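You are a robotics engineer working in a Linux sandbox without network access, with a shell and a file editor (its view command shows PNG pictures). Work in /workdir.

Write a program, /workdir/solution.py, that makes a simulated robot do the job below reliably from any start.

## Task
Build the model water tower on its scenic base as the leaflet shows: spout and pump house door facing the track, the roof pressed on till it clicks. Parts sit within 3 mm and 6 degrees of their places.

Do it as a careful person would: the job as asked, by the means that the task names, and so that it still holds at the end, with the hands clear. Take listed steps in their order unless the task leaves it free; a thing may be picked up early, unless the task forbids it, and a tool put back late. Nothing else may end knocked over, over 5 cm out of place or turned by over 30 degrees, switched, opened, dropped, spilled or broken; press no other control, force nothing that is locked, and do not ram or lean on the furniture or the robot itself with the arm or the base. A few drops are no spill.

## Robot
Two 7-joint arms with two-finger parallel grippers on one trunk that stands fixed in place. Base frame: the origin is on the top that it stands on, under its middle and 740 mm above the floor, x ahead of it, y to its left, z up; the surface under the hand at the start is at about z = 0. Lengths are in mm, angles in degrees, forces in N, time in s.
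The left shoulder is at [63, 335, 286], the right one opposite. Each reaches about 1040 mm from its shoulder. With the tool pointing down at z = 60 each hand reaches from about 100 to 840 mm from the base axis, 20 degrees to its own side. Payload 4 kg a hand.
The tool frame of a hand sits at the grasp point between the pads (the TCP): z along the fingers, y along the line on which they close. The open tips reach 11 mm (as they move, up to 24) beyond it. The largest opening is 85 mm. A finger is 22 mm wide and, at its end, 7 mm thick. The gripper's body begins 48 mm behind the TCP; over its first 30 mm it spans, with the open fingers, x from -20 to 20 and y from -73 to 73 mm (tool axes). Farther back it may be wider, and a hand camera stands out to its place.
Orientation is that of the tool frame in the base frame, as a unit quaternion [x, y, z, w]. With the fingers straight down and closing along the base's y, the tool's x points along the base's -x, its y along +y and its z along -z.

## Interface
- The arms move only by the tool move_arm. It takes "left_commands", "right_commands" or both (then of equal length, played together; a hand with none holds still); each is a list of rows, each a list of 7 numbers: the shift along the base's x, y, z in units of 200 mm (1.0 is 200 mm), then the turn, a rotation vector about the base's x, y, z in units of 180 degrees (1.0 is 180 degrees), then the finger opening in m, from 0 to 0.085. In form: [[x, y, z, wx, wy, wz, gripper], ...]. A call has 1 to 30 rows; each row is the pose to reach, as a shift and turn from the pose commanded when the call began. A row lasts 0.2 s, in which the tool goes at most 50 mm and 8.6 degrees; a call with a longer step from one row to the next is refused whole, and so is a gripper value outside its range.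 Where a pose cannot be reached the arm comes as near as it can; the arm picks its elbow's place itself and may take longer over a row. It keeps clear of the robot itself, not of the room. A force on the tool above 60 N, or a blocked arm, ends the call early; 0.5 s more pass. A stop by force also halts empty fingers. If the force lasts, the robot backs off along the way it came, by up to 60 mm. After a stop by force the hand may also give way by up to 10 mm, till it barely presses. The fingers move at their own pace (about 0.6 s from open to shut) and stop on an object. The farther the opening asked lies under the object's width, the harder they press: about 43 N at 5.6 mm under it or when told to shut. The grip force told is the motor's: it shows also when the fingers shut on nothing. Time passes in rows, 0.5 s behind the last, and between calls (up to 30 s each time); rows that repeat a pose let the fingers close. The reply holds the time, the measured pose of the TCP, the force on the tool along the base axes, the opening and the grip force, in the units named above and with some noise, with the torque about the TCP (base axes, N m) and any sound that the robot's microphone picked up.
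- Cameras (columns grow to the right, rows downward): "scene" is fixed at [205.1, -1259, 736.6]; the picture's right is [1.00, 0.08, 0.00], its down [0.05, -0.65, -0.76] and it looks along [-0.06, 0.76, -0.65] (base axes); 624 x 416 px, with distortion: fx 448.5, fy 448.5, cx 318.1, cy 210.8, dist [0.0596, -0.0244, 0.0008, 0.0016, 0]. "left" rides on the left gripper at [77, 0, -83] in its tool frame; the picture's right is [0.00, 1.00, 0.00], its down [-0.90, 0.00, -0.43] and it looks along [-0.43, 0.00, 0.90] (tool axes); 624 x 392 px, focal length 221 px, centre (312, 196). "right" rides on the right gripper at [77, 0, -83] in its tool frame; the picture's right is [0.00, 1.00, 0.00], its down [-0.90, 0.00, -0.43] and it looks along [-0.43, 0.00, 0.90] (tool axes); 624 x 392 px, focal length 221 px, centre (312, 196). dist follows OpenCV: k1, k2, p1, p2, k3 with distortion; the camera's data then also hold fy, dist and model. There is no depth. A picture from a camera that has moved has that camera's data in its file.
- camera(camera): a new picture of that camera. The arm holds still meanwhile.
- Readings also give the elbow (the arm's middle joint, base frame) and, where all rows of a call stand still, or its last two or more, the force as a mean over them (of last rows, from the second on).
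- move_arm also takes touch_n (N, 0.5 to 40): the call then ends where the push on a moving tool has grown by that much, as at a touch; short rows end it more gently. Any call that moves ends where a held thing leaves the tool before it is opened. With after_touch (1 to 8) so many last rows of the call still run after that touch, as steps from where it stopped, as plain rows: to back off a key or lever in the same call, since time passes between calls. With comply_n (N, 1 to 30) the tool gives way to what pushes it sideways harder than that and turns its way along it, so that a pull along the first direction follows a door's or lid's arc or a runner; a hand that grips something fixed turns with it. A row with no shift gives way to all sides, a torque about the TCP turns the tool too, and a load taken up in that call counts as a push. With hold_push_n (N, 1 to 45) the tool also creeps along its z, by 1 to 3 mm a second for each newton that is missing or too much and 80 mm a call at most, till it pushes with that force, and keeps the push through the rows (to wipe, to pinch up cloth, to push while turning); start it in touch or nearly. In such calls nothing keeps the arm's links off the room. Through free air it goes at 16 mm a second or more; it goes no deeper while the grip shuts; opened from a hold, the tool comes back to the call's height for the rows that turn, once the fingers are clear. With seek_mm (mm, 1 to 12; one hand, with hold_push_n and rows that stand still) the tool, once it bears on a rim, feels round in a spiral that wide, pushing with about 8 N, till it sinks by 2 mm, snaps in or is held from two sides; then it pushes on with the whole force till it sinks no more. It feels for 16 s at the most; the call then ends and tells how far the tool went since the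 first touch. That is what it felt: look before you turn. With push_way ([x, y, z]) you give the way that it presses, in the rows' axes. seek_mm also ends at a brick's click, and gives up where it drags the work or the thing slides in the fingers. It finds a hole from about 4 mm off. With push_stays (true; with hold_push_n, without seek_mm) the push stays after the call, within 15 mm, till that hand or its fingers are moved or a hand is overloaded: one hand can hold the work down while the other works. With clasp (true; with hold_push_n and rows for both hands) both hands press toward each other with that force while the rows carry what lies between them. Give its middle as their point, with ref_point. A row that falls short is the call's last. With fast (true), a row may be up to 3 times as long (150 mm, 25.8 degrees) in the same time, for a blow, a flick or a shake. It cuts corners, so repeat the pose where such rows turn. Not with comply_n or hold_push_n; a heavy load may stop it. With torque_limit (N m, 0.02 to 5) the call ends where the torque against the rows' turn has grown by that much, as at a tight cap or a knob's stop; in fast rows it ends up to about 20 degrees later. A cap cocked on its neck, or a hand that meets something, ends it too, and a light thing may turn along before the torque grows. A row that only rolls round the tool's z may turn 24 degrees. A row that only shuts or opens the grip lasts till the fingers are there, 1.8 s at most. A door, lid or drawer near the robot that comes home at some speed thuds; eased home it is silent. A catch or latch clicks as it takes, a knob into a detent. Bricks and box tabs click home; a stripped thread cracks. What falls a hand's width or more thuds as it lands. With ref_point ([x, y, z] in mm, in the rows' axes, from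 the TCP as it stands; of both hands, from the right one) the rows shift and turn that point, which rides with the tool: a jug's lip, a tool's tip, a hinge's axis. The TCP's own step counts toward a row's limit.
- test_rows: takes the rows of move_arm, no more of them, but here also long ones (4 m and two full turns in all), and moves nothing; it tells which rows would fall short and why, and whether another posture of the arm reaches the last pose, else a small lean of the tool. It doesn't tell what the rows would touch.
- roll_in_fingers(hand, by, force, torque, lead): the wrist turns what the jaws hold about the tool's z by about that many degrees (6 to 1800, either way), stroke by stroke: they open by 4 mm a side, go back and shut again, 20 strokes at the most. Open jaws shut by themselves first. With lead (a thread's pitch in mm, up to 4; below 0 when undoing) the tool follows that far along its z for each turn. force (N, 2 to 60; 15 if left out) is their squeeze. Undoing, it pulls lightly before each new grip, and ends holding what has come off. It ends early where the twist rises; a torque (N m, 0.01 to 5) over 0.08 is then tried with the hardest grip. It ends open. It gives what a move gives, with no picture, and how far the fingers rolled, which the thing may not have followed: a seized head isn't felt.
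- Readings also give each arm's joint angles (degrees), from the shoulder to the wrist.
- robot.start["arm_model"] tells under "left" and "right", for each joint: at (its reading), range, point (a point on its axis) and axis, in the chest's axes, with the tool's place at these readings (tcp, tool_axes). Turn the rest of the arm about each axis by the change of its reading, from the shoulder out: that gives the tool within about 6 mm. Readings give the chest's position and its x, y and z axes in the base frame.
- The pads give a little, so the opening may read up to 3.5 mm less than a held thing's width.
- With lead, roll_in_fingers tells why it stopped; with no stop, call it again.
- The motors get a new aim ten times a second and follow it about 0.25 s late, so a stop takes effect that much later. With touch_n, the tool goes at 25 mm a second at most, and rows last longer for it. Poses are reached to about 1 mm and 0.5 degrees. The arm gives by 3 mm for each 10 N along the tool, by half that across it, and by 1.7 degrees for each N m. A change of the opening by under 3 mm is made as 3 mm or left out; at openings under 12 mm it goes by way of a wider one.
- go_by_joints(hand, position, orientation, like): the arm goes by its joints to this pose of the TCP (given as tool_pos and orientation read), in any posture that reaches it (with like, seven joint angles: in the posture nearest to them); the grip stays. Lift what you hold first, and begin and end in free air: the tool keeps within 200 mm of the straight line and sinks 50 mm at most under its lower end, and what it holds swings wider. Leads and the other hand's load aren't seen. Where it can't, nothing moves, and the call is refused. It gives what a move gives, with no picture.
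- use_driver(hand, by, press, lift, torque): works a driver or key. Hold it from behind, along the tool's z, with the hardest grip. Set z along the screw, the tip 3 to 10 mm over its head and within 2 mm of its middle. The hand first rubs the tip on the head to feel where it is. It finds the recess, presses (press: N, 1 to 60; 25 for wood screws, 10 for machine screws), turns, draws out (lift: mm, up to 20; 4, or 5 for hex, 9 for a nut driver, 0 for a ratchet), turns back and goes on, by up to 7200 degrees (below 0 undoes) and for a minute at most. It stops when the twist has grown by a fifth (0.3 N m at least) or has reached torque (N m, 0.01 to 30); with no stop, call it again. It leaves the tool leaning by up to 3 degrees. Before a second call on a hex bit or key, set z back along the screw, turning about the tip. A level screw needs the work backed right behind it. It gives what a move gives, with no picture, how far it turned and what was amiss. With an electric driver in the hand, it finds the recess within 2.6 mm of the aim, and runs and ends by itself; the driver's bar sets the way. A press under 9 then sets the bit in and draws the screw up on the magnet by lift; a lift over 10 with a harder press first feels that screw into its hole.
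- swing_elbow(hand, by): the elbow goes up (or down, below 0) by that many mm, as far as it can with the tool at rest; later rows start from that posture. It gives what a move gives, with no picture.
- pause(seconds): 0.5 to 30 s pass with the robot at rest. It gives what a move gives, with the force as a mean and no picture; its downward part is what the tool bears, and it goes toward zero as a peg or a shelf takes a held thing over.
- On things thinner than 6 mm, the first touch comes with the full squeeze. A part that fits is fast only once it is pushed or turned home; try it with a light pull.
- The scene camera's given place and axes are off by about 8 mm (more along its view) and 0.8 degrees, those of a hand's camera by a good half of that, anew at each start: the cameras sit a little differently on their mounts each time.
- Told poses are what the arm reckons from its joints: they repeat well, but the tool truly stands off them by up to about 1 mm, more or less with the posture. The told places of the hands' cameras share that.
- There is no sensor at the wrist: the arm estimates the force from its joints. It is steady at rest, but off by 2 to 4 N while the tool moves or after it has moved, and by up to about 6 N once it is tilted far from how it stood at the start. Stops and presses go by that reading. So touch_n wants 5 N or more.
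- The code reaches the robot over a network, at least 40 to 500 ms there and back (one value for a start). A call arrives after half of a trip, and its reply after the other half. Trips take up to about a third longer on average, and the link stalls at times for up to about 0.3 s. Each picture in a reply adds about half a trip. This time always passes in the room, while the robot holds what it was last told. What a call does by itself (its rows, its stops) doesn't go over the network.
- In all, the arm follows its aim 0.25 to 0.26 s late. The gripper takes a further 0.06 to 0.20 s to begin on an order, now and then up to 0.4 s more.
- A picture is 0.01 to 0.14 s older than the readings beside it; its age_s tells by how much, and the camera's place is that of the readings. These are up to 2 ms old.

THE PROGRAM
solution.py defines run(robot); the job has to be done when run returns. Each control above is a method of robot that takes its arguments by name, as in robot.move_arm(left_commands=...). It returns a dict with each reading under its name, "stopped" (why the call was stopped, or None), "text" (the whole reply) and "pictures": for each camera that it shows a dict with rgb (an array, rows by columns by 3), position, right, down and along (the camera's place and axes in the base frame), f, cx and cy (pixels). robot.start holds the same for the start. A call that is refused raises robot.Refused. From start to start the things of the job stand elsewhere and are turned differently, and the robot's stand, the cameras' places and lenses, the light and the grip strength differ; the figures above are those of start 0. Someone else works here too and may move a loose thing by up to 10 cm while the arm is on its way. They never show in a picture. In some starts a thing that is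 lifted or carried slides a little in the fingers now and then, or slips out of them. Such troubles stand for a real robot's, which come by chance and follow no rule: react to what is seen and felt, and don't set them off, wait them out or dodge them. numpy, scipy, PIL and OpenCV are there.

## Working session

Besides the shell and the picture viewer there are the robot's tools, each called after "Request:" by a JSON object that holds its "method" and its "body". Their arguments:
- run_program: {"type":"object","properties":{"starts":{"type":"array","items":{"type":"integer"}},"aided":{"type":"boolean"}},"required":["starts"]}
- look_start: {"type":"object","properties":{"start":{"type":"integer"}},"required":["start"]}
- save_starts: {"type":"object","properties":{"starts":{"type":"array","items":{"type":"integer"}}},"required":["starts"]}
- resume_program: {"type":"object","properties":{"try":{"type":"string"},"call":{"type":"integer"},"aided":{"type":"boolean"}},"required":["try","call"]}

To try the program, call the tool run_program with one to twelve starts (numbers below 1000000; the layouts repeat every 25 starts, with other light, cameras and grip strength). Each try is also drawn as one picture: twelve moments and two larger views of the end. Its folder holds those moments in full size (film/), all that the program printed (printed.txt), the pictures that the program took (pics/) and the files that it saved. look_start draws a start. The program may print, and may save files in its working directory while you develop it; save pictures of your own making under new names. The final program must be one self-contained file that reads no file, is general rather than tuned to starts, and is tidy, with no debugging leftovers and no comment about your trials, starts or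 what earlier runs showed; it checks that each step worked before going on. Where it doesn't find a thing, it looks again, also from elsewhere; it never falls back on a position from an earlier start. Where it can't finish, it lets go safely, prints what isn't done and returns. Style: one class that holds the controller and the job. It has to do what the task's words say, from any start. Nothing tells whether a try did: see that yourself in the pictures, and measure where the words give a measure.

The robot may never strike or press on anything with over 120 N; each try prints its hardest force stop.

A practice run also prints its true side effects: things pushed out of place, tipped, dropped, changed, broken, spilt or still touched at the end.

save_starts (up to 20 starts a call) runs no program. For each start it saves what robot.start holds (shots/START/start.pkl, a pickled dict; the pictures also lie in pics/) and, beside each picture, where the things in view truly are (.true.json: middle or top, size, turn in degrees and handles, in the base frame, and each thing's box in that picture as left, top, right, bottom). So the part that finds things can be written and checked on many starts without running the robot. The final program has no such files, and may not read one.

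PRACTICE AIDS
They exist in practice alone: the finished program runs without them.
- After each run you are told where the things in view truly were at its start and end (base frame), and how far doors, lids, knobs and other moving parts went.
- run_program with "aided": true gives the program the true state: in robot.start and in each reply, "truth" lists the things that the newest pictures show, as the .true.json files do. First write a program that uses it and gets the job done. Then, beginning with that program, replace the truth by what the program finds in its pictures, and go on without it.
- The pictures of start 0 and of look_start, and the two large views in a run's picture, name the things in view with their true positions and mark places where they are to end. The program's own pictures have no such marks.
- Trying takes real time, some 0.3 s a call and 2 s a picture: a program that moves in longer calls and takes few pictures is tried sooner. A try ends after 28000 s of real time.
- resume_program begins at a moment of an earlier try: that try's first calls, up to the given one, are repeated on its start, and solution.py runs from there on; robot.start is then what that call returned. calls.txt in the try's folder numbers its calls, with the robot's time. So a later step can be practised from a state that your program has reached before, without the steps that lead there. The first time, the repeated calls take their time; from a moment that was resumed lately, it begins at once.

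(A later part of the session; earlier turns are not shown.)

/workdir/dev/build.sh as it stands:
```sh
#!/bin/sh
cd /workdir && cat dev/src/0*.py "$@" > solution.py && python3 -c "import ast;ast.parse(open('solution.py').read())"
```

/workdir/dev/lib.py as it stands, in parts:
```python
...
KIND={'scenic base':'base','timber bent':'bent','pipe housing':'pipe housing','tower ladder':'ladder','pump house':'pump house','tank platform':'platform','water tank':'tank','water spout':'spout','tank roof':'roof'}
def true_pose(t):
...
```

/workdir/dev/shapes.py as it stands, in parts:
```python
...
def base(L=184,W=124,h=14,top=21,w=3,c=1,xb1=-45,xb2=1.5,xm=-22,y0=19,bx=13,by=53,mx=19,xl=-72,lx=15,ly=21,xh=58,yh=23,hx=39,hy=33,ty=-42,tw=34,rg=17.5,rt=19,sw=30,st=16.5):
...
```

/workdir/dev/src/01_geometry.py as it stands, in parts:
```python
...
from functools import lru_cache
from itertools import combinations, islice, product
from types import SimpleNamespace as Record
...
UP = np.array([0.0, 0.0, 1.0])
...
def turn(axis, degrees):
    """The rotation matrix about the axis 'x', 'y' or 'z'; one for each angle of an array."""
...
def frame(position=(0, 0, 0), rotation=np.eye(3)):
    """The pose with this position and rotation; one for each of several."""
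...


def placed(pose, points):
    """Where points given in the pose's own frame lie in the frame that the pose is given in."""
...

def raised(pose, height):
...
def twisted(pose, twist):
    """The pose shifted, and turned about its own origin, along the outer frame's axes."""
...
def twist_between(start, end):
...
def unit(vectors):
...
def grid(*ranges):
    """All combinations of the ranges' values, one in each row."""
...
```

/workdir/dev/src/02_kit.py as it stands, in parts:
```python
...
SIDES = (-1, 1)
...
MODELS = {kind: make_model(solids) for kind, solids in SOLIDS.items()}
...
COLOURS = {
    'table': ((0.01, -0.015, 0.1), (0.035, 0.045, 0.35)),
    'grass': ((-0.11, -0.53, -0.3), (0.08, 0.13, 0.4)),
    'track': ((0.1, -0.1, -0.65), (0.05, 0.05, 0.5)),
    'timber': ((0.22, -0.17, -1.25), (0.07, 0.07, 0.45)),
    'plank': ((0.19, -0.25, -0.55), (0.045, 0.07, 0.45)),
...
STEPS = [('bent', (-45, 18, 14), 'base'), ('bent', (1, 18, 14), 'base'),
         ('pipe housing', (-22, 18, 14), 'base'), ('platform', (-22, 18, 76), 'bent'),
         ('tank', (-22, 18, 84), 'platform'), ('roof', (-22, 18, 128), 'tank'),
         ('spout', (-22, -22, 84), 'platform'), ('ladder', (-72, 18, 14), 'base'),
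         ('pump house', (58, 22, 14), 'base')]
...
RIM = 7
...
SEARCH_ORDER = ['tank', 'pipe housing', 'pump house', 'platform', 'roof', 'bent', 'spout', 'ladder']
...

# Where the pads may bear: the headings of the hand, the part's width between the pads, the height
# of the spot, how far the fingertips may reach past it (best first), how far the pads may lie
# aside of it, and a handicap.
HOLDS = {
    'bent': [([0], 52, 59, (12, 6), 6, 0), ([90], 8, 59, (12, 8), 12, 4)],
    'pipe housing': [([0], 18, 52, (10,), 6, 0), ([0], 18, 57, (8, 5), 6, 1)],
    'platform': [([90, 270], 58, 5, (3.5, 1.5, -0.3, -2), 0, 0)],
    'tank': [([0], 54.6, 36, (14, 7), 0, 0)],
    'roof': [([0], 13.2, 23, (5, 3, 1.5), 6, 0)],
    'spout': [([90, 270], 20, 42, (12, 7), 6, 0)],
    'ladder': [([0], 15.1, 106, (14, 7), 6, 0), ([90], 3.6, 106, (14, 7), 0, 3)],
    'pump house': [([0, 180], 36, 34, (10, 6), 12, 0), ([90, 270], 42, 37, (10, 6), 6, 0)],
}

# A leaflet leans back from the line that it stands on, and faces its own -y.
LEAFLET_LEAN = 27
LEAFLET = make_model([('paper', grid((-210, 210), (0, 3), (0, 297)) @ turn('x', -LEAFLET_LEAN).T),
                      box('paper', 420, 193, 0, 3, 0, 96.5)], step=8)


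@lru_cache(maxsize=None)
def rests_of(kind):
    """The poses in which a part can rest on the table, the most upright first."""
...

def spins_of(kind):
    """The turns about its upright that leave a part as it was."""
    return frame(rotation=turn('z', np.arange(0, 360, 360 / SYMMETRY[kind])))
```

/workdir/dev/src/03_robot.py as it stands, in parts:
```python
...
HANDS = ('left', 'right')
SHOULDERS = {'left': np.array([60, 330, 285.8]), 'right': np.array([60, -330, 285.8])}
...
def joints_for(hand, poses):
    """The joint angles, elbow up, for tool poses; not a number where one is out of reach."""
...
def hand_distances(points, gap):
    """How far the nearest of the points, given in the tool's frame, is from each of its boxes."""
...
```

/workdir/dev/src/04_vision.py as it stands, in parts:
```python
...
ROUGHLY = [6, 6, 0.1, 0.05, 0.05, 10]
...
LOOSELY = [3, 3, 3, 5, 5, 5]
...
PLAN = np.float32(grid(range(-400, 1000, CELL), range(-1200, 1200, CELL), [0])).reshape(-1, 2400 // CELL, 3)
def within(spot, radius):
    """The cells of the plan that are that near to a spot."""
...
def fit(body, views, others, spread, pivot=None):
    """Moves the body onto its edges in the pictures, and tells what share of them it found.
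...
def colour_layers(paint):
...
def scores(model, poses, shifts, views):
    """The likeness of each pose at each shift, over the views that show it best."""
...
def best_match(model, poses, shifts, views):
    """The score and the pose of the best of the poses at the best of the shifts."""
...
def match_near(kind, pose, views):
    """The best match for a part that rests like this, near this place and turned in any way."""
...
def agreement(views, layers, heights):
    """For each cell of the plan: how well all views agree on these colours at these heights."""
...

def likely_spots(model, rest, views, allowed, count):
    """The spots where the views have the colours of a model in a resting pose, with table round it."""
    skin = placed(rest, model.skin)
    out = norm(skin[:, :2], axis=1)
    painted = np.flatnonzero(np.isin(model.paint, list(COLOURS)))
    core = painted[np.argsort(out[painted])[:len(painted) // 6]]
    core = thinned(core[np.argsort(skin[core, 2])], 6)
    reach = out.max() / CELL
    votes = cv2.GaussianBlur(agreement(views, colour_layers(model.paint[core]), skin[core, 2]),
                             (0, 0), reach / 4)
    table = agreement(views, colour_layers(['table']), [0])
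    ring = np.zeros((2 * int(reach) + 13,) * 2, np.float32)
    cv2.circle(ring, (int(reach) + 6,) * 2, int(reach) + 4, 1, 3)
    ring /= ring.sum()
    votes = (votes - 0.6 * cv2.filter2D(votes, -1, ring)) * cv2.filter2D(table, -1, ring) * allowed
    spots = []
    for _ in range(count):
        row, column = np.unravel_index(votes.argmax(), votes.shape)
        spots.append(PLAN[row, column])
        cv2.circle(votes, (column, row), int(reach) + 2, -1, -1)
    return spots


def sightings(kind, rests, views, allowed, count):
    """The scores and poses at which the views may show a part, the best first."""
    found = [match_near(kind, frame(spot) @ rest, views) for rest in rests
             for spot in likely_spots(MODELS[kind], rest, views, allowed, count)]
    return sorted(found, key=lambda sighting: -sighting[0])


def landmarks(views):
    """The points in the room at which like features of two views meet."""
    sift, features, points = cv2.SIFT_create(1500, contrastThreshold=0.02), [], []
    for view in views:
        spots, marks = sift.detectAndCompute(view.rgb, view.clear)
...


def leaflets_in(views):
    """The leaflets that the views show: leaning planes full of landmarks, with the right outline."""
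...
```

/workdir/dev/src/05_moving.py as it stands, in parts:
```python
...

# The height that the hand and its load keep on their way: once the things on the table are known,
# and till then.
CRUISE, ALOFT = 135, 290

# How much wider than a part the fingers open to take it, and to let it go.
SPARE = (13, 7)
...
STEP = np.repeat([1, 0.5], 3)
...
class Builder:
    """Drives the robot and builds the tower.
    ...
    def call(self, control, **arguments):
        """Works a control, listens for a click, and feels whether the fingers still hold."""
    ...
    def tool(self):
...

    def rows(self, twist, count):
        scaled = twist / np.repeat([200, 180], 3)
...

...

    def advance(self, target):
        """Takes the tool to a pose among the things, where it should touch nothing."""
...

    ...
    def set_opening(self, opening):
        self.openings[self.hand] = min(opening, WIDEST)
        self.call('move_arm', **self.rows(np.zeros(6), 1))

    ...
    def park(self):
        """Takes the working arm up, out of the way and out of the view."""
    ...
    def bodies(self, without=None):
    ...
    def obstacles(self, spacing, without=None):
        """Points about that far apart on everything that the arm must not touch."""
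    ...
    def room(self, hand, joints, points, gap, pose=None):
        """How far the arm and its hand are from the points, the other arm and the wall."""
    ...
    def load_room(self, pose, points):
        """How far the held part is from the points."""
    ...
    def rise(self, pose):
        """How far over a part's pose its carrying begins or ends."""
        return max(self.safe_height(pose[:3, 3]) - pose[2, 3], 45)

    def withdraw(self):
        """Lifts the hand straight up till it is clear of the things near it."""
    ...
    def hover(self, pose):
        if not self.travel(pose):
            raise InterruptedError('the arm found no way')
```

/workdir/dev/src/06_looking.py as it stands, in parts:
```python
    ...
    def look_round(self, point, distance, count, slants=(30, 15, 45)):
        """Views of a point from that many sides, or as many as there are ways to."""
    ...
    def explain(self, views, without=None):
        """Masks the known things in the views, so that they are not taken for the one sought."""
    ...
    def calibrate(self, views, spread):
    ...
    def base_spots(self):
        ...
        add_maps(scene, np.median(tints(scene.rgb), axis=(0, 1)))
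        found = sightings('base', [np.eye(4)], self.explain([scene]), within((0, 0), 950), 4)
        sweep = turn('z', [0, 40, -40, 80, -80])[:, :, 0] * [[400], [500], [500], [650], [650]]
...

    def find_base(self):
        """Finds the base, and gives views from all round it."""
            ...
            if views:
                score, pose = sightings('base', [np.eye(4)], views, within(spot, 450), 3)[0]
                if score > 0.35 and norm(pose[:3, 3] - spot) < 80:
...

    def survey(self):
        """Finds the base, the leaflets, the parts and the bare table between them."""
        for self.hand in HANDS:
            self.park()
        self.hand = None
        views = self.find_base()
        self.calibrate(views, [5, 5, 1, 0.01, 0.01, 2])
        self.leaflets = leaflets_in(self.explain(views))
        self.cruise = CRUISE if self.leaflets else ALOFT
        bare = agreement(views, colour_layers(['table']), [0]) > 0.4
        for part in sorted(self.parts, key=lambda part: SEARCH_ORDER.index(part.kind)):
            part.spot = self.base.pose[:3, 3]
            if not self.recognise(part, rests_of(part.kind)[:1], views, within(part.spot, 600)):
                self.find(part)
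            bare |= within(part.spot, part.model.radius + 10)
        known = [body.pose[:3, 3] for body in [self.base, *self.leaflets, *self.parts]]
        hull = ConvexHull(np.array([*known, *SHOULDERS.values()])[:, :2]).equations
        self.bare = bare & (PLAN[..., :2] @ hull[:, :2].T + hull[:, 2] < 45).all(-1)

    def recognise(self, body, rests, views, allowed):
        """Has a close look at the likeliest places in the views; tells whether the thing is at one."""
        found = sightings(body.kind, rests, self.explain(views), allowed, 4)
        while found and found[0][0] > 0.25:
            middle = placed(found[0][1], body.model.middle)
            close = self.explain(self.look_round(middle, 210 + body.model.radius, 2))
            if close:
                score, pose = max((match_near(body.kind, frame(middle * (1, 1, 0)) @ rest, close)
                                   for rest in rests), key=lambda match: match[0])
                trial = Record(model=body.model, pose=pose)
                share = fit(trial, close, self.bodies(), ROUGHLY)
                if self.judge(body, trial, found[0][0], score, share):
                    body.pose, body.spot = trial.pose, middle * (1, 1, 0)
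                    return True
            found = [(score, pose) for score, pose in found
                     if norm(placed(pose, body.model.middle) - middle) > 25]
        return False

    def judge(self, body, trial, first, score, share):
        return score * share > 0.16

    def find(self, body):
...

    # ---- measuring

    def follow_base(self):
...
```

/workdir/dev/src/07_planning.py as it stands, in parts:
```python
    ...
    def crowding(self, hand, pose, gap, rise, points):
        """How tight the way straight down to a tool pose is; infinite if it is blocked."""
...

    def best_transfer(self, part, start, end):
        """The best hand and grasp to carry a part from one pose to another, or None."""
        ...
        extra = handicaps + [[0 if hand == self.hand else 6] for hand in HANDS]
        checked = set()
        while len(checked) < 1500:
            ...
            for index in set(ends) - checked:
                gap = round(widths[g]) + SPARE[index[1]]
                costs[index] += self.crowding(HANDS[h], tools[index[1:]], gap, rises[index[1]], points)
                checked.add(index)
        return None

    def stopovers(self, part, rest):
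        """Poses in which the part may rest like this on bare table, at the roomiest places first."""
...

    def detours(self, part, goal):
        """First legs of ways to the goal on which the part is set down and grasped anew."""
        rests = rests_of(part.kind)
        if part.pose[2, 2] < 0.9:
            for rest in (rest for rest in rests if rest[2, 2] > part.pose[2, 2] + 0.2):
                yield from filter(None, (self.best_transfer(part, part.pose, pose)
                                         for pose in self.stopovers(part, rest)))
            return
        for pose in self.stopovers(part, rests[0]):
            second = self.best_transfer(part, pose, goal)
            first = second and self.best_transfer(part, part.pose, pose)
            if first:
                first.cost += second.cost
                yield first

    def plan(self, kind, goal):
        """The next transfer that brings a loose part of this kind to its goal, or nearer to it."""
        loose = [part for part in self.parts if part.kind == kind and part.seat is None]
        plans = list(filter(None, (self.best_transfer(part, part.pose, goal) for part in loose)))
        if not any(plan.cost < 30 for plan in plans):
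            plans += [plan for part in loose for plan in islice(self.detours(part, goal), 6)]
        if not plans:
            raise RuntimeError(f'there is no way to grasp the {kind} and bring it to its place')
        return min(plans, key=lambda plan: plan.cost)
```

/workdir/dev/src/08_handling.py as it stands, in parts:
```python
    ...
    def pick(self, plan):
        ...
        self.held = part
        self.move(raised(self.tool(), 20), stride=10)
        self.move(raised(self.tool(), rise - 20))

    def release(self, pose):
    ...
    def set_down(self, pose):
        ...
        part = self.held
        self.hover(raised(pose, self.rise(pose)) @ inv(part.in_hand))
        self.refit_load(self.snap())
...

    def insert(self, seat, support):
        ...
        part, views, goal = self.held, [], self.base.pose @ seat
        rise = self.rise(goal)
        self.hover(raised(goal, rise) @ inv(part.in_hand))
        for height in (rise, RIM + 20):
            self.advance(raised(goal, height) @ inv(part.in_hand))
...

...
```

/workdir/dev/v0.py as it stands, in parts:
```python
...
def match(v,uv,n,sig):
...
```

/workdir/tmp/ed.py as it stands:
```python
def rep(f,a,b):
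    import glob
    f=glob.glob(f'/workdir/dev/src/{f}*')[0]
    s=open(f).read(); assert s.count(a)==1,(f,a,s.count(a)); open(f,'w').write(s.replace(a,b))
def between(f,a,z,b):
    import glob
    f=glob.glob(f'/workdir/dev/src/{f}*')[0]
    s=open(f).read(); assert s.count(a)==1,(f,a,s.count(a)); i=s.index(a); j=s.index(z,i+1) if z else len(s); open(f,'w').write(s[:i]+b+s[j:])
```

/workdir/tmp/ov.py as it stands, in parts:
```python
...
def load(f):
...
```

```bash
cd /workdir && export OMP_NUM_THREADS=1 OPENBLAS_NUM_THREADS=1 && cat >> dev/lib.py <<'E'
def use(name): exec(open(f'/workdir/tmp/{name}.py').read().split("\nif __name__")[0],globals())
E
sed -i "1s/.*/exec(open('dev\/lib.py').read()); use('d0')/" tmp/d1.py; sed -i "1s/.*/exec(open('dev\/lib.py').read()); use('d1')/" tmp/d2.py
(python3 tmp/d2.py 0 > tmp/o0.txt & python3 tmp/d2.py 1 > tmp/o1.txt; wait); sort -n tmp/o0.txt tmp/o1.txt
```

```text
0 bent 0.49 0.66 k2 d1 t1 | n 2 | 0.44 0.54 k1 d5 t-3 17
1 spout 0.47 0.60 k7 d1 t1 | n 3 | 0.44 0.49 k1 d3 t-4 31
2 pipe housing 0.64 0.71 k0 d1 t-0 | n 5 | 0.58 0.58 k1 d8 t35 6
3 ladder 0.66 0.71 k0 d1 t-1 | n 4 | 0.58 0.52 k7 d1 t3 15
4 bent 0.49 0.57 k0 d0 t0 | n 2 | 0.47 0.49 k1 d6 t179 16
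5 platform 0.59 0.71 k0 d1 t0 | n 4 | 0.55 0.51 k4 d1 t4 32
6 roof 0.59 0.72 k1 d2 t1 | n 5 | 0.50 0.55 k9 d18 t178 7
7 tank 0.66 0.69 k2 d1 t0 | n 4 | 0.64 0.62 k1 d1 t-1 13
8 bent 0.50 0.60 k8 d1 t-0 | n 3 | 0.47 0.51 k0 d5 t-36 19
9 spout 0.43 0.56 k0 d1 t1 | n 3 | 0.40 0.54 k8 d15 t-2 32
10 pipe housing 0.60 0.72 k3 d1 t1 | n 5 | 0.55 0.60 k2 d8 t11 12
11 ladder 0.61 0.68 k0 d1 t-1 | n 2 | 0.55 0.57 k2 d9 t0 14
12 bent 0.50 0.60 k8 d1 t0 | n 2 | 0.48 0.50 k6 d5 t1 18
13 pump house 0.51 0.69 k6 d1 t-1 | n 10 |  25
14 platform 0.64 0.69 k3 d1 t0 | n 6 | 0.59 0.69 k6 d7 t154 29
15 roof 0.59 0.70 k1 d1 t1 | n 6 | 0.51 0.45 k6 d19 t157 8
16 tank 0.61 0.66 k4 d1 t-1 | n 2 | 0.61 0.63 k3 d1 t-1 14
17 bent 0.47 0.59 k8 d1 t-0 | n 7 | 0.41 0.48 k5 d3 t2 16
18 spout 0.44 0.56 k0 d1 t1 | n 7 | 0.36 0.47 k6 d13 t4 19
19 pipe housing 0.54 0.66 k0 d1 t-0 | n 5 | 0.48 0.51 k5 d8 t0 10
20 ladder 0.64 0.67 k7 d2 t-1 | n 2 | 0.63 0.60 k4 d7 t-1 16
21 bent 0.34 0.62 k4 d2 t-1 | n 1 | 0.28 0.48 k0 d6 t12 13
22 pump house 0.54 0.64 k0 d0 t0 | n 7 | 0.38 0.33 k4 d15 t-37 22
23 platform 0.51 0.54 k8 d1 t1 | n 4 | 0.47 0.54 k1 d5 t176 25
24 roof 0.59 0.73 k1 d1 t1 | n 5 | 0.49 0.55 k9 d18 t179 7
25 tank 0.63 0.76 k3 d1 t0 | n 3 | 0.58 0.60 k4 d1 t-4 13
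```

```bash
cd /workdir && export OMP_NUM_THREADS=1 OPENBLAS_NUM_THREADS=1 && cp -r dev/src dev/src_v1 && cat > tmp/e.py <<'E'
exec(open('tmp/ed.py').read())
# ---- kit
between('02',"# Where the pads may bear","# A leaflet leans",'''# Where the pads may bear: the headings of the hand, the part's width between the pads, the height
# of the spot, how far the fingertips may reach past it (best first), how far the pads may lie
# aside of it, and a handicap. Those with the highest handicaps are for parts that have fallen.
HOLDS = {
    'bent': [([0], 52, 59, (12, 6), 6, 0), ([90], 8, 59, (12, 8), 12, 4),
             ([0], 49, 32, (5,), 0, 12), ([0], 52, 6, (5,), 0, 14)],
    'pipe housing': [([0], 18, 52, (10,), 6, 0), ([0], 18, 57, (8, 5), 6, 1),
                     ([0], 18, 32, (7,), 0, 12), ([0], 18, 12, (7,), 0, 14)],
    'platform': [([90, 270], 58, 5, (3.5, 1.5, -0.3, -2), 0, 0)],
    'tank': [([0], 54.6, 36, (14, 7), 0, 0), ([0], 54.6, 16, (12, 7), 0, 12)],
    'roof': [([0], 13.2, 23, (5, 3, 1.5), 6, 0), ([0], 57.2, 7, (5,), 0, 16)],
    'spout': [([90, 270], 20, 42, (12, 7), 6, 0), ([90, 270], 20, 25, (7,), 0, 12),
              ([90, 270], 20, 6, (5,), 6, 12), ([0, 180], 14, 6, (5,), 6, 12)],
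    'ladder': [([0], 15.1, 106, (14, 7), 6, 0), ([90], 3.6, 106, (14, 7), 0, 3),
               ([0], 15.1, 50, (5,), 0, 14), ([0], 20, 7, (5,), 0, 12), ([90], 14, 7, (5,), 0, 12)],
    'pump house': [([0, 180], 36, 34, (10, 6), 12, 0), ([90, 270], 42, 37, (10, 6), 6, 0),
                   ([0, 180], 32, 14, (7,), 6, 14), ([90, 270], 38, 14, (7,), 6, 14)],
}

''')
rep('02','''def spins_of(kind):''','''def grounded(model, pose):
    """The pose set upright if it nearly is, and on the table if it nearly is."""
    if pose[2, 2] > 0.997:
        righting = Rotation.align_vectors([UP], [pose[:3, 2]])[0].as_rotvec(degrees=True)
        pose = twisted(pose @ frame(model.middle), np.r_[0, 0, 0, righting]) @ frame(-model.middle)
    lowest = placed(pose, model.corners)[:, 2].min()
    return raised(pose, -lowest) if lowest < 3 else pose


def spins_of(kind):''')
# ---- vision
between('04','def sightings(','def landmarks(','''def sightings(kind, views, allowed, count):
    """The scores and poses at which the views may show an upright thing, the best first."""
    found = [match_near(kind, frame(spot), views)
             for spot in likely_spots(MODELS[kind], views, allowed, count)]
    return sorted(found, key=lambda sighting: -sighting[0])


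def coloured_spots(model, views, allowed, count):
    """The points, at any height, at which the views agree best on the model's main colour."""
    layer = np.bincount(colour_layers(model.paint[np.isin(model.paint, list(COLOURS))])).argmax()
    heights, spots = np.arange(4, 160, 8), []
    votes = np.array([cv2.GaussianBlur(agreement(views, [layer], [height]), (0, 0), 2.5) * allowed
                      for height in heights])
    for _ in range(count):
        level, row, column = np.unravel_index(votes.argmax(), votes.shape)
        spots.append(PLAN[row, column] + heights[level] * UP)
        votes[:, within(spots[-1], model.radius + 10)] = -1
    return spots


def lying_matches(kind, spot, views, leans):
    """Scores and poses for a part near a spot, leaning so out of each rest; the best first."""
    model, found = MODELS[kind], []
    for rest, lean in product(rests_of(kind), leans):
        rotation = lean @ rest[:3, :3]
        low = -((model.corners - model.middle) @ rotation[2]).min()
        found += [match_near(kind, frame((*spot[:2], z), rotation) @ frame(-model.middle), views)
                  for z in (low, max(low + 15, spot[2]))]
    return sorted(found, key=lambda match: -match[0])


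def rockings(degrees, axes):
    """No turn, and turns by that much to and fro about each of the axes."""
    return np.array([np.eye(3), *(turn(axis, side * degrees) for axis in axes for side in SIDES)])


def fit_upright(kind, spot, views, others):
    """The merit and the pose of the best fit of a thing that stands on the table near a spot."""
    score, pose = match_near(kind, frame(spot * (1, 1, 0)), views)
    trial = Record(model=MODELS[kind], pose=pose)
    return score * fit(trial, views, others, ROUGHLY), trial.pose


def fit_lying(kind, spot, views, others):
    """The merit and the pose of the best fit of a part that lies in any way near a spot."""
    model, trials = MODELS[kind], []
    spot, = coloured_spots(model, views, within(spot, 35), 1)
    for _, pose in lying_matches(kind, spot, views, rockings(20, 'xy'))[:18]:
        for step in (4, 4, 3, 3, 2, 2, 1.5, 1):
            middle, turns = placed(pose, model.middle), rockings(75 * step / model.radius, 'xyz')
            _, pose = best_match(model, frame(middle, turns) @ frame(-middle) @ pose,
                                 grid(*[(-step, 0, step)] * 3), views)
        trial = Record(model=model, pose=pose)
        share = fit(trial, views, others, LOOSELY, placed(pose, model.middle))
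        trials.append((share * scores(model, [trial.pose], np.zeros((1, 3)), views)[0, 0], trial.pose))
    merit, pose = max(trials, key=lambda trial: trial[0])
    return merit, grounded(model, pose)


''')
rep('04','''def likely_spots(model, rest, views, allowed, count):
    """The spots where the views have the colours of a model in a resting pose, with table round it."""
    skin = placed(rest, model.skin)
    out = norm(skin[:, :2], axis=1)''','''def likely_spots(model, views, allowed, count):
    """The spots where the views have the colours of an upright model, with table round it."""
    skin, out = model.skin, norm(model.skin[:, :2], axis=1)''')
# ---- moving
rep('05','''# The height that the hand and its load keep on their way: once the things on the table are known,
# and till then.
CRUISE, ALOFT = 135, 290
''','''# The height that the hand keeps on its way: once the things on the table are known, and till then.
CRUISE, ALOFT = 135, 290

# The heights at which a part may be carried, and how far its lane may swerve to the side.
LANE_HEIGHTS, SWERVES = (35, 60, 85, 110, 135, 180), (0, 60, -60, 120, -120)
''')
between('05','    def rows(self','    def advance(','''    def play(self, twists, **options):
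        """Takes the tool through twists from where it is; tells whether nothing stopped it."""
        rows = [[*(twist / np.repeat([200, 180], 3)).tolist(), self.openings[self.hand] / 1000]
                for twist in twists]
        return not self.call('move_arm', **{f'{self.hand}_commands': rows}, **options)['stopped']

    def move(self, target, stride=25, **options):
        """Takes the tool straight to a pose; tells whether nothing stopped it."""
        twist = np.round(twist_between(self.tool(), target) / STEP) * STEP
        count = min(int(max(norm(twist[:3]) / stride, norm(twist[3:]) / 6)) + 1, 30)
        return not twist.any() or self.play(np.linspace(0, twist, count + 1)[1:], **options)

''')
rep('05',"self.call('move_arm', **self.rows(np.zeros(6), 1))","self.play([np.zeros(6)])")
rep('05','''            raise InterruptedError('the arm found no way')
''','''            raise InterruptedError('the arm found no way')

    def lanes(self, goal):
        """Rows of tool poses that take the held part to above a pose: the low, straight ones first."""
        now, holding = self.tool() @ self.held.in_hand, inv(self.held.in_hand)
        ends = np.array([now, raised(goal, 45)])
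        bottoms = np.array([placed(end, self.held.model.corners)[:, 2].min() for end in ends])
        for height, swerve, laps in product(LANE_HEIGHTS, SWERVES, (0, 1)):
            start, end = map(raised, ends, np.maximum(height - bottoms, 0))
            twist = twist_between(start, end)
            twist[3:] -= 360 * laps * unit(twist[3:])
            aside = np.r_[swerve * unit(np.cross(twist[:3], UP)), 0, 0, 0]
            count = int(max(np.hypot(norm(twist[:3]), np.pi * swerve) / 12, norm(twist[3:]) / 5))
            yield np.array([twisted(start, share * twist + np.sin(np.pi * share) * aside) @ holding
                            for share in np.linspace(0, 1, count + 2)])

    def carry(self, goal):
        """Takes the held part gently to above a pose, no higher than the things on its way need."""
        points, gap = self.obstacles(6), self.openings[self.hand]
        for lane in self.lanes(goal):
            joints = joints_for(self.hand, lane)
            if (np.abs(np.diff(joints, axis=0)) < 20).all() and all(
                    self.load_room(pose, points) > 14 and self.lowest(pose, gap) > 15
                    and self.room(self.hand, angles, points, gap, pose) > 14
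                    for pose, angles in zip(lane, joints)):
                self.move(lane[0], stride=15)
                for leg in np.array_split(lane[1:], len(lane) // 30 + 1):
                    if not self.play([twist_between(self.tool(), pose) for pose in leg]):
                        raise InterruptedError('the hand was held up on its way')
                return
        self.withdraw()
        self.hover(raised(goal, self.rise(goal)) @ inv(self.held.in_hand))
''')
rep('05','"""How far over a part\'s pose its carrying begins or ends."""','"""How far over a part\'s pose the hand comes down from, or goes up to."""')
# ---- looking
rep('06',"sightings('base', [np.eye(4)], self.explain","sightings('base', self.explain")
rep('06',"sightings('base', [np.eye(4)], views,","sightings('base', views,")
between('06','    def survey(self):','    # ---- measuring','''    def survey(self):
        """Finds the base, the leaflets, the parts and the bare table between them."""
        for hand in HANDS:
            self.hand = hand
            self.park()
        self.hand = None
        views = self.find_base()
        self.calibrate(views, [5, 5, 1, 0.01, 0.01, 2])
        self.leaflets = leaflets_in(self.explain(views))
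        self.cruise = CRUISE if self.leaflets else ALOFT
        bare = agreement(views, colour_layers(['table']), [0]) > 0.4
        for part in sorted(self.parts, key=lambda part: SEARCH_ORDER.index(part.kind)):
            part.spot = self.base.pose[:3, 3]
            if self.find_upright(part, views, within(part.spot, 600)):
                bare |= within(part.spot, part.model.radius + 10)
        known = [*(body.pose[:3, 3] for body in self.bodies()), *SHOULDERS.values()]
        hull = ConvexHull(np.array(known)[:, :2]).equations
        self.bare = bare & (PLAN[..., :2] @ hull[:, :2].T + hull[:, 2] < 45).all(-1)

    def recognise(self, body, spots, fitting, count, sure):
        """Looks at spots from that many sides, till it is sure; tells whether the thing is at one."""
        best = 0.16, None
        for k, spot in enumerate(spots):
            if best[0] <= sure and all(norm(spot - other) > 25 for other in spots[:k]):
                close = self.look_round(spot, 210 + body.model.radius, count)
                if close:
                    trial = fitting(body.kind, spot, self.explain(close, self.base), self.bodies())
                    best = max(best, trial, key=lambda merit_and_pose: merit_and_pose[0])
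        if best[1] is not None:
            body.pose, body.spot = best[1], placed(best[1], body.model.middle) * (1, 1, 0)
        return best[1] is not None

    def find_upright(self, body, views, allowed):
        """Looks for a thing that stands on the table, where the views show its like."""
        spots = [placed(pose, body.model.middle)
                 for score, pose in sightings(body.kind, self.explain(views), allowed, 4)
                 if score > 0.25]
        return self.recognise(body, spots, fit_upright, 2, 0.22)

    def find_fallen(self, part, views, allowed):
        """Looks for a part that lies in any way, even on the base, where the views show its like."""
        spots = coloured_spots(part.model, self.explain(views, self.base), allowed, 5)
        spots.sort(key=lambda spot: -lying_matches(part.kind, spot, views, [np.eye(3)])[0][0])
        return self.recognise(part, spots[:3], fit_lying, 4, 0.25)

    def find(self, body):
        """Looks for a lost thing where it last was, and then in wider and wider rings."""
        search = self.find_upright if body is self.base else self.find_fallen
        views = self.look_round(body.spot, 330, 3)
        for radius, count in ((0, 0), (200, 5), (400, 9)):
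            for way in turn('z', np.linspace(0, 360, count, endpoint=False))[:, :, 0]:
                views += self.look_round(body.spot + radius * way, 330, 1)
            if views and search(body, views, within(body.spot, radius + 170)):
                return
        raise RuntimeError(f'the {body.kind} is nowhere to be seen')

    def find_lost(self):
        if self.base.pose is None:
            cruise, self.cruise = self.cruise, ALOFT
            self.find(self.base)
            self.follow_base()
            self.cruise = cruise
        for part in self.parts:
            if part.pose is None:
                self.find(part)

''')
# ---- planning
rep('07','''    def best_transfer(self''','''    def passes_by(self, part, pose, grasp, gap):
        """Tells whether the open hand can go straight up from a grasp without meeting the part."""
        points = placed(inv(grasp), part.model.cloud[::3])
        up = (pose @ grasp)[2, :3]
        return all(hand_distances(points - height * up, gap).min() > 1 for height in range(6, 70, 9))

    def best_transfer(self''')
rep('07','''                gap = round(widths[g]) + SPARE[index[1]]
                costs[index] += self.crowding(HANDS[h], tools[index[1:]], gap, rises[index[1]], points)
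''','''                k, spin = index[1], index[3]
                gap = round(widths[g]) + SPARE[k]
                costs[index] += (self.crowding(HANDS[h], tools[k, g, spin], gap, rises[k], points)
                                 if self.passes_by(part, stations[k, spin], grasps[g], gap) else np.inf)
''')
between('07','    def detours(',None,'''    def detours(self, part, goal):
        """First legs of ways to the goal on which the part is set down and grasped anew."""
        for pose in self.stopovers(part, np.eye(4)):
            second = self.best_transfer(part, pose, goal)
            first = second and self.best_transfer(part, part.pose, pose)
            if first:
                first.cost += second.cost
                yield first

    def rightings(self, part):
        """Transfers that make a fallen part as upright as can be, or else bring it into the open."""
        for rest in rests_of(part.kind):
            transfers = (self.best_transfer(part, part.pose, pose)
                         for pose in islice(self.stopovers(part, rest), 24))
            found = list(islice(filter(None, transfers), 8))
            if found:
                return found
        return []

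    def plan(self, kind, goal):
        """The next transfer that brings a loose part of this kind to its goal, or nearer to it."""
        loose = [part for part in self.parts if part.kind == kind and part.seat is None]
        loose = [part for part in loose if part.pose[2, 2] < 0.999 or part.pose[2, 3] > 3] or loose
        if loose[0].pose[2, 2] < 0.9:
            plans = self.rightings(loose[0])
        else:
            plans = list(filter(None, (self.best_transfer(part, part.pose, goal) for part in loose)))
            if not any(plan.cost < 30 for plan in plans):
                plans += [plan for part in loose for plan in islice(self.detours(part, goal), 6)]
        if not plans:
            raise RuntimeError(f'there is no way to grasp the {kind} and bring it to its place')
        return min(plans, key=lambda plan: plan.cost)

''')
# ---- handling
rep('08','''        self.move(raised(self.tool(), 20), stride=10)
        self.move(raised(self.tool(), rise - 20))
''','''        self.move(raised(self.tool(), 20), stride=10)
''')
rep('08',"self.hover(raised(pose, self.rise(pose)) @ inv(part.in_hand))","self.carry(pose)")
rep('08','''        rise = self.rise(goal)
        self.hover(raised(goal, rise) @ inv(part.in_hand))
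        for height in (rise, RIM + 20):''','''        self.carry(goal)
        for height in ((self.tool() @ part.in_hand - goal)[2, 3], RIM + 20):''')
E
python3 tmp/e.py && sh dev/build.sh && cat > tmp/p3.py <<'E'
exec(open('dev/lib.py').read())
ALL=pickle.load(open('tmp/all.pkl','rb'))
def world(i):
    b=Builder(Record(start={})); T=ALL[i]; b.cruise=CRUISE
    b.base.pose=true_pose([t for t in T if t['name']=='scenic base'][0])
    b.leaflets=[Record(model=LEAFLET,pose=true_pose(t)) for t in sorted(T,key=lambda t:t['name'],reverse=True) if 'leaflet' in t['name']]
    b.parts=[Record(kind=KIND[t['name']],model=MODELS[KIND[t['name']]],pose=true_pose(t),seat=None) for t in T if t['name'] in KIND and t['name']!='scenic base']
    known=[*(q.pose[:3,3] for q in b.bodies()),*SHOULDERS.values()]; hull=ConvexHull(np.array(known)[:,:2]).equations
    b.bare=(PLAN[...,:2]@hull[:,:2].T+hull[:,2]<45).all(-1)
    b.hand=min(HANDS,key=lambda h:norm(SHOULDERS[h]-b.base.pose[:3,3])); return b
def slant(p): return np.degrees(np.arccos(np.clip(-p[2,2],-1,1)))
def lane_of(b,r):
    b.held=r.part; r.part.in_hand=inv(r.grasp); tool=raised(r.start@r.grasp,20); b.tool=lambda:tool; b.openings[b.hand]=r.width-4; out=[]
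    b.move=lambda p,**k:out.append(int(round((p@r.part.in_hand)[2,3]))); b.play=lambda t,**k:out.append(len(t)) or True; b.withdraw=lambda:0; b.hover=lambda p:out.append('HIGH')
    b.carry(r.end); b.held=None; return f'{out[0]}:{sum(out[1:])}'
if __name__=='__main__':
  for i in eval(sys.argv[1]):
    b=world(i); txt=[]; t=time.time()
    for kind,place,rim in STEPS:
        if not [p for p in b.parts if p.kind==kind and p.seat is None]: continue
        T=b.base.pose@frame(place)
        for _ in range(3):
            r=b.plan(kind,T); b.hand=r.hand; txt.append(f"{kind.split()[-1][:2]} {r.hand[0]}{r.cost:.0f}/{slant(r.start@r.grasp):.0f} {lane_of(b,r)}"); r.part.pose=r.end
            if norm(r.end[:3,3]-T[:3,3])<1: r.part.seat=inv(b.base.pose)@r.end; break
    print(i,'|'.join(txt),round(time.time()-t),flush=True)
E
(python3 tmp/p3.py "range(0,25,2)" > tmp/o0.txt 2>&1 & python3 tmp/p3.py "range(1,25,2)" > tmp/o1.txt 2>&1; wait); sort -n tmp/o0.txt tmp/o1.txt | cut -c1-230
```

```text
                                   ~~~^^^
    b=Builder(Record(start={})); T=ALL[i]; b.cruise=CRUISE
    b=world(i); txt=[]; t=time.time()
  File "/workdir/tmp/p3.py", line 18, in <module>
  File "/workdir/tmp/p3.py", line 4, in world
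0 be r1/10 35:26|be r7/30 85:21|ho r5/10 110:54|pl l17/10 35:33|pl r15/10 35:27|ta r0/0 35:23|ro r1/0 35:41|sp r7/0 180:36|la r2/0 35:19|ho r2/10 35:36 8
KeyError: 5
Traceback (most recent call last):
1 be l0/0 35:19|be l0/0 35:22|ho l3/0 110:24|pl l5/0 35:56|ta l4/20 35:27|ro l3/10 35:38|sp l9/20 180:17|la l4/10 85:21|ho l2/10 35:26 7
2 be r3/10 35:23|be r5/20 35:18|ho r6/10 110:19|pl l19/30 HIGH:0|ta r7/10 35:40|ro r1/0 35:33|sp r3/0 180:14|la r5/10 85:36|ho r4/10 35:41 6
3 be r4/20 35:34|be r3/10 35:31|ho r10/20 110:29|pl r10/10 35:34|ta r1/10 35:36|ro r2/0 35:43|sp r10/20 180:17|la r6/10 180:25|ho r9/10 35:37 5
4 be l0/0 35:12|be l1/0 35:35|ho l3/0 110:32|pl l8/0 35:36|ta l7/30 35:45|ro l7/20 35:37|sp l4/0 180:16|la l3/10 180:23|ho l15/30 35:10|ho r8/10 35:55 17
6 be r0/0 35:12|be r0/0 110:22|ho r4/0 110:50|pl r4/0 35:21|ta r0/0 35:32|ro r9/0 135:28|ro r1/0 35:38|sp r6/0 180:35|la r2/0 85:20|ho l8/10 35:13 33
8 be r6/20 35:11|be r3/10 85:39|ho r10/20 110:16|pl r10/20 35:35|ta r4/20 35:24|ro r3/10 135:23|sp r7/10 180:50|la r9/20 180:21|ho r2/10 35:19 8
10 be l0/0 35:12|be l0/0 35:28|ho l3/0 110:16|pl l6/10 35:37|ta l4/20 35:26|ro l7/20 60:44|sp l5/10 180:44|la l12/30 180:31|ho l10/20 35:27|ho l6/0 35:55 13
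12 be r1/10 35:10|be r5/20 110:41|ho r21/40 110:15|pl r9/20 35:31|ta r1/0 60:29|ro r3/0 60:61|sp r5/0 180:31|la r2/0 180:32|ho r10/10 35:35 9
14 be r0/0 35:12|be r0/0 35:11|ho l25/40 110:26|pl l13/20 135:20|ta l0/0 35:28|ro r19/30 110:38|ro r1/0 35:38|sp r7/20 180:44|la r4/10 180:20|ho l8/10 35:14 53
16 be r4/20 35:40|be r4/20 35:21|ho r3/0 110:16|pl r13/30 35:26|ta r1/10 35:30|ro r1/0 35:40|sp r16/30 180:12|la r2/0 180:21|ho r9/0 35:26 6
18 be r1/0 85:29|be r6/0 110:15|ho r3/0 110:13|pl l12/0 35:16|pl r12/10 35:23|ta r0/0 35:25|ro r6/20 35:38|sp r9/0 180:17|la r2/0 180:26|ho r11/40 35:13 9
20 be l1/10 35:28|be l2/0 35:33|ho l5/10 110:16|pl l14/10 35:35|ta l0/0 35:19|ro l3/10 35:38|sp l3/0 180:14|la l17/30 85:14|ho l8/30 35:27 7
22 be l0/0 35:35|be l1/10 35:21|ho l6/10 110:18|pl l12/10 35:23|ta l3/10 35:24|ro l1/0 35:38|sp l3/0 180:40|la l2/0 135:39|ho l2/10 35:11 6
24 be r3/20 35:40|be r1/10 85:33|ho r6/10 110:34|pl l13/0 35:29|pl r12/10 35:25|ta r1/10 35:24|ro r2/0 35:41|sp r6/10 180:12|la r5/10 180:32|ho r7/30 35:24 9
```

```bash
cd /workdir && export OMP_NUM_THREADS=1 OPENBLAS_NUM_THREADS=1 && cat > tmp/e.py <<'E'
exec(open('tmp/ed.py').read())
between('07',"        checked = set()","    def stopovers(",'''        unchecked = np.ones(costs.shape, bool)
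        for effort in range(1500):
            # The longer the search, the more it prefers the ends that it has checked for room.
            guesses = costs + unchecked * effort / 50
            totals = extra + guesses.min(3).sum(1)
            if not np.isfinite(totals.min()):
                break
            h, g = np.unravel_index(totals.argmin(), totals.shape)
            spins = guesses[h, :, g].argmin(1)
            if not unchecked[h, (0, 1), g, spins].any():
                return Record(part=part, cost=totals[h, g], hand=HANDS[h], grasp=grasps[g],
                              width=widths[g], start=stations[0, spins[0]], end=stations[1, spins[1]])
            for k, spin in enumerate(spins):
                if unchecked[h, k, g, spin]:
                    gap, unchecked[h, k, g, spin] = round(widths[g]) + SPARE[k], False
                    costs[h, k, g, spin] += (
                        self.crowding(HANDS[h], tools[k, g, spin], gap, rises[k], points)
                        if self.passes_by(part, stations[k, spin], grasps[g], gap) else np.inf)
        return None

''')
rep('05',"(35, 60, 85, 110, 135, 180)","(35, 60, 90, 135, 175, 215)")
rep('05','''        for height, swerve, laps in product(LANE_HEIGHTS, SWERVES, (0, 1)):
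            start, end = map(raised, ends, np.maximum(height - bottoms, 0))
''','''        slopes = sorted(combinations_with_replacement(LANE_HEIGHTS, 2), key=sum)
        for heights, swerve, laps in product(slopes, SWERVES, (0, 1)):
            start, end = map(raised, ends, np.maximum(heights - bottoms, 0))
''')
rep('01',"import combinations, islice","import combinations, combinations_with_replacement, islice")
E
python3 tmp/e.py; sed -i "s/out.append(int(round((p@r.part.in_hand)\[2,3\])))/out.append(int(round((p@r.part.in_hand)[2,3])))/; s/b.play=lambda t,\*\*k:out.append(len(t)) or True/b.play=lambda t,**k:out.append(int((twisted(tool,t[-1])@r.part.in_hand)[2,3])) or True/; s/{sum(out\[1:\])}/{out[-1]}/" tmp/p3.py
(python3 tmp/p3.py "range(0,25,2)" > tmp/o0.txt 2>&1 & python3 tmp/p3.py "[1,3,7,9,11,13,15,17,19,21,23,30]" > tmp/o1.txt 2>&1; wait); sort -n tmp/o0.txt tmp/o1.txt | cut -c1-230 | sed 's/ 35:/ :/g'
```

```text
    r=b.plan(kind,T); b.hand=r.hand; txt.append(f"{kind.split()[-1][:2]} {r.hand[0]}{r.cost:.0f}/{slant(r.start@r.grasp):.0f} {lane_of(b,r)}"); r.part.pose=r.end
  File "/workdir/tmp/p3.py", line 23, in <module>
  File "<string>", line 1436, in plan
0 be r1/10 :58|be r7/30 60:90|ho r5/10 :135|pl l17/10 :44|pl r15/10 :121|ta r0/0 :129|ro r1/0 :173|sp r7/0 :215|la r2/0 :59|ho r2/10 :58 11
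RuntimeError: there is no way to grasp the platform and bring it to its place
Traceback (most recent call last):
1 be l0/0 :59|be l0/0 :59|ho l3/0 :135|pl l5/0 :121|ta l4/20 :129|ro l3/10 :173|sp l9/20 :175|la l4/10 :90|ho l2/10 :58 10
2 be r3/10 :59|be r5/20 :59|ho r6/10 :135|pl l19/30 HIGH:HIGH|ta r7/10 :129|ro r1/0 :173|sp r3/0 60:175|la r5/10 :89|ho r4/10 :58 9
3 be r4/20 :59|be r3/10 :59|ho r10/20 :134|pl r10/10 :121|ta r1/10 :129|ro r2/0 :173|sp r10/20 :175|la r6/10 :175|ho r9/0 :58 7
4 be l0/0 :59|be l1/10 :59|ho l3/0 60:90|pl l8/0 :121|ta l7/30 :129|ro l7/20 :173|sp l4/0 :175|la l3/10 :175|ho l15/30 :45|ho r8/10 :58 22
6 be r0/0 :59|be r0/0 :135|ho r4/0 60:134|pl r4/0 :121|ta r1/0 :129|ro l11/0 :173|sp l5/0 :175|la l2/0 :90|ho l2/10 :58 10
7 be l0/0 :59|be l1/0 :59|ho l4/0 :135|pl l4/0 :121|ta l1/10 :129|ro l9/30 :173|sp l5/10 :175|la l14/40 :90|ho l14/10 :44|ho l11/40 60:135 26
8 be r6/20 :59|be r3/10 :134|ho r10/20 :135|pl r10/20 :121|ta r4/20 :129|ro r3/10 :173|sp r7/10 :175|la r9/20 :175|ho r2/10 :58 10
10 be l0/0 :59|be l0/0 :59|ho l3/0 :135|pl l6/10 :121|ta l4/20 :129|ro l7/20 60:173|sp l5/10 60:175|la l12/30 :175|ho l10/20 :45|ho l6/0 :58 18
12 be r1/10 :59|be r5/20 :134|ho r21/40 :135|pl r9/20 :121|ta r1/0 60:129|ro r3/0 60:173|sp r5/0 :175|la r2/0 :175|ho r10/10 :58 13
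14 be r0/0 :59|be r0/0 :59|ho l26/30 :135|pl l13/20 135:135|ta l0/0 :129|ro r19/30 60:173|sp r7/20 :175|la r4/10 :175|ho l8/10 :58 21
16 be r4/20 :59|be r4/20 :59|ho r3/0 :135|pl r13/30 :120|ta r1/10 :129|ro r1/0 :173|sp r16/30 :175|la r2/0 :175|ho r9/0 :58 9
18 be r1/0 90:90|be r6/0 :135|ho r3/0 :135|pl l12/0 :44|pl r12/10 :121|ta r0/0 :129|ro r6/20 :173|sp r9/0 :175|la r2/0 :175|ho r11/40 :59 11
20 be l1/10 :59|be l2/0 :59|ho l5/10 :135|pl l14/10 :121|ta l0/0 :129|ro l3/10 :173|sp l3/0 :175|la l17/30 :90|ho l8/30 :59 8
22 be l0/0 :59|be l1/10 :59|ho l6/10 :135|pl l12/10 :120|ta l3/10 :129|ro l1/0 :173|sp l3/0 :175|la l2/0 :215|ho l2/10 :58 10
24 be r3/20 :59|be r1/10 :89|ho r6/10 :135|pl l13/0 :44|pl r12/10 :121|ta r1/10 :129|ro r2/0 :173|sp r6/10 :175|la r5/10 :215|ho r7/30 :59 11
```

```bash
cd /workdir && export OMP_NUM_THREADS=1 OPENBLAS_NUM_THREADS=1 && cat > tmp/y.py <<'E'
exec(open('dev/lib.py').read()); use('p3')
b=world(9); print([(p.kind,p.pose[:2,3].round().tolist()) for p in b.parts],b.base.pose[:2,3],[l.pose[:2,3] for l in b.leaflets])
print([t['name'] for t in ALL[9]])
for kind,place,rim in STEPS[:3]:
    c=[p for p in b.parts if p.kind==kind and p.seat is None]
    if c: c[0].pose=b.base.pose@frame(place); c[0].seat=frame(place)
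p=[p for p in b.parts if p.kind=='platform'][0]; T=b.base.pose@frame(STEPS[3][1])
f=lambda r:r and (r.hand,round(r.cost),r.grasp[:3,3],round(slant(r.start@r.grasp)))
print(f(b.best_transfer(p,p.pose,p.pose)),f(b.best_transfer(p,T,T)),f(b.best_transfer(p,p.pose,T)))
print(len(list(b.stopovers(p,np.eye(4)))))
b.passes_by=lambda *a:True
print(f(b.best_transfer(p,p.pose,p.pose)),f(b.best_transfer(p,T,T)),f(b.best_transfer(p,p.pose,T)))
E
python3 tmp/y.py
```

```text
[('bent', [327.0, 102.0]), ('bent', [394.0, 187.0]), ('pipe housing', [292.0, 6.0]), ('ladder', [331.0, -136.0]), ('pump house', [400.0, -85.0]), ('platform', [82.0, 110.0]), ('tank', [60.0, -165.0]), ('spout', [178.0, -278.0]), ('roof', [386.0, 25.0])] [154. -37.] [array([456.6,  19.1])]
['scenic base', 'timber bent', 'timber bent', 'pipe housing', 'tower ladder', 'pump house', 'tank platform', 'water tank', 'water spout', 'tank roof', 'water tower leaflet', 'track curve', 'track curve', 'thumb nut', 'white spacer', 'white spacer', 'track curve', 'white spacer', 'white spacer']
('right', 1, array([ 0. ,  0. , 21.3]), 0) None None
40
('right', 1, array([ 0. ,  0. , 21.3]), 0) None None
```

Request:
{"method": "look_start", "body": {"start": 9}}

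```text
time: 0.0
left_tool_pos: [453.2, 75.8, 318.0]
left_orientation: [0.0, 1.0, 0.0, 0.001]
left_wrist_force: [0.0, 0.0, 0.0]
left_moment: [0.0, 0.0, 0.0]
left_finger_gap: 85.3
left_finger_force: 0.1
left_joint angles: [12.5, 25.3, -32.5, 76.0, 13.4, 82.3, 135.8]
left_elbow: [234.3, 298.0, 668.0]
right_tool_pos: [463.4, -284.0, 305.0]
right_orientation: [0.0, 1.0, 0.0, 0.001]
right_wrist_force: [0.0, 0.0, 0.0]
right_moment: [0.0, 0.0, 0.0]
right_finger_gap: 85.3
right_finger_force: 0.0
right_joint angles: [-41.7, 36.5, -83.6, 89.2, 36.3, 86.8, 137.3]
right_elbow: [236.1, -501.0, 627.9]
chest position: [0.1, -0.0, 285.7]
chest axes: [[1.0, 0.0004, 0.0], [-0.0004, 1.0, 0.0], [0.0, 0.0, 1.0]]
pictures: runs/020_start9/pics/000_scene.png, runs/020_start9/pics/000_right.png, runs/020_start9/pics/000_left.png
```

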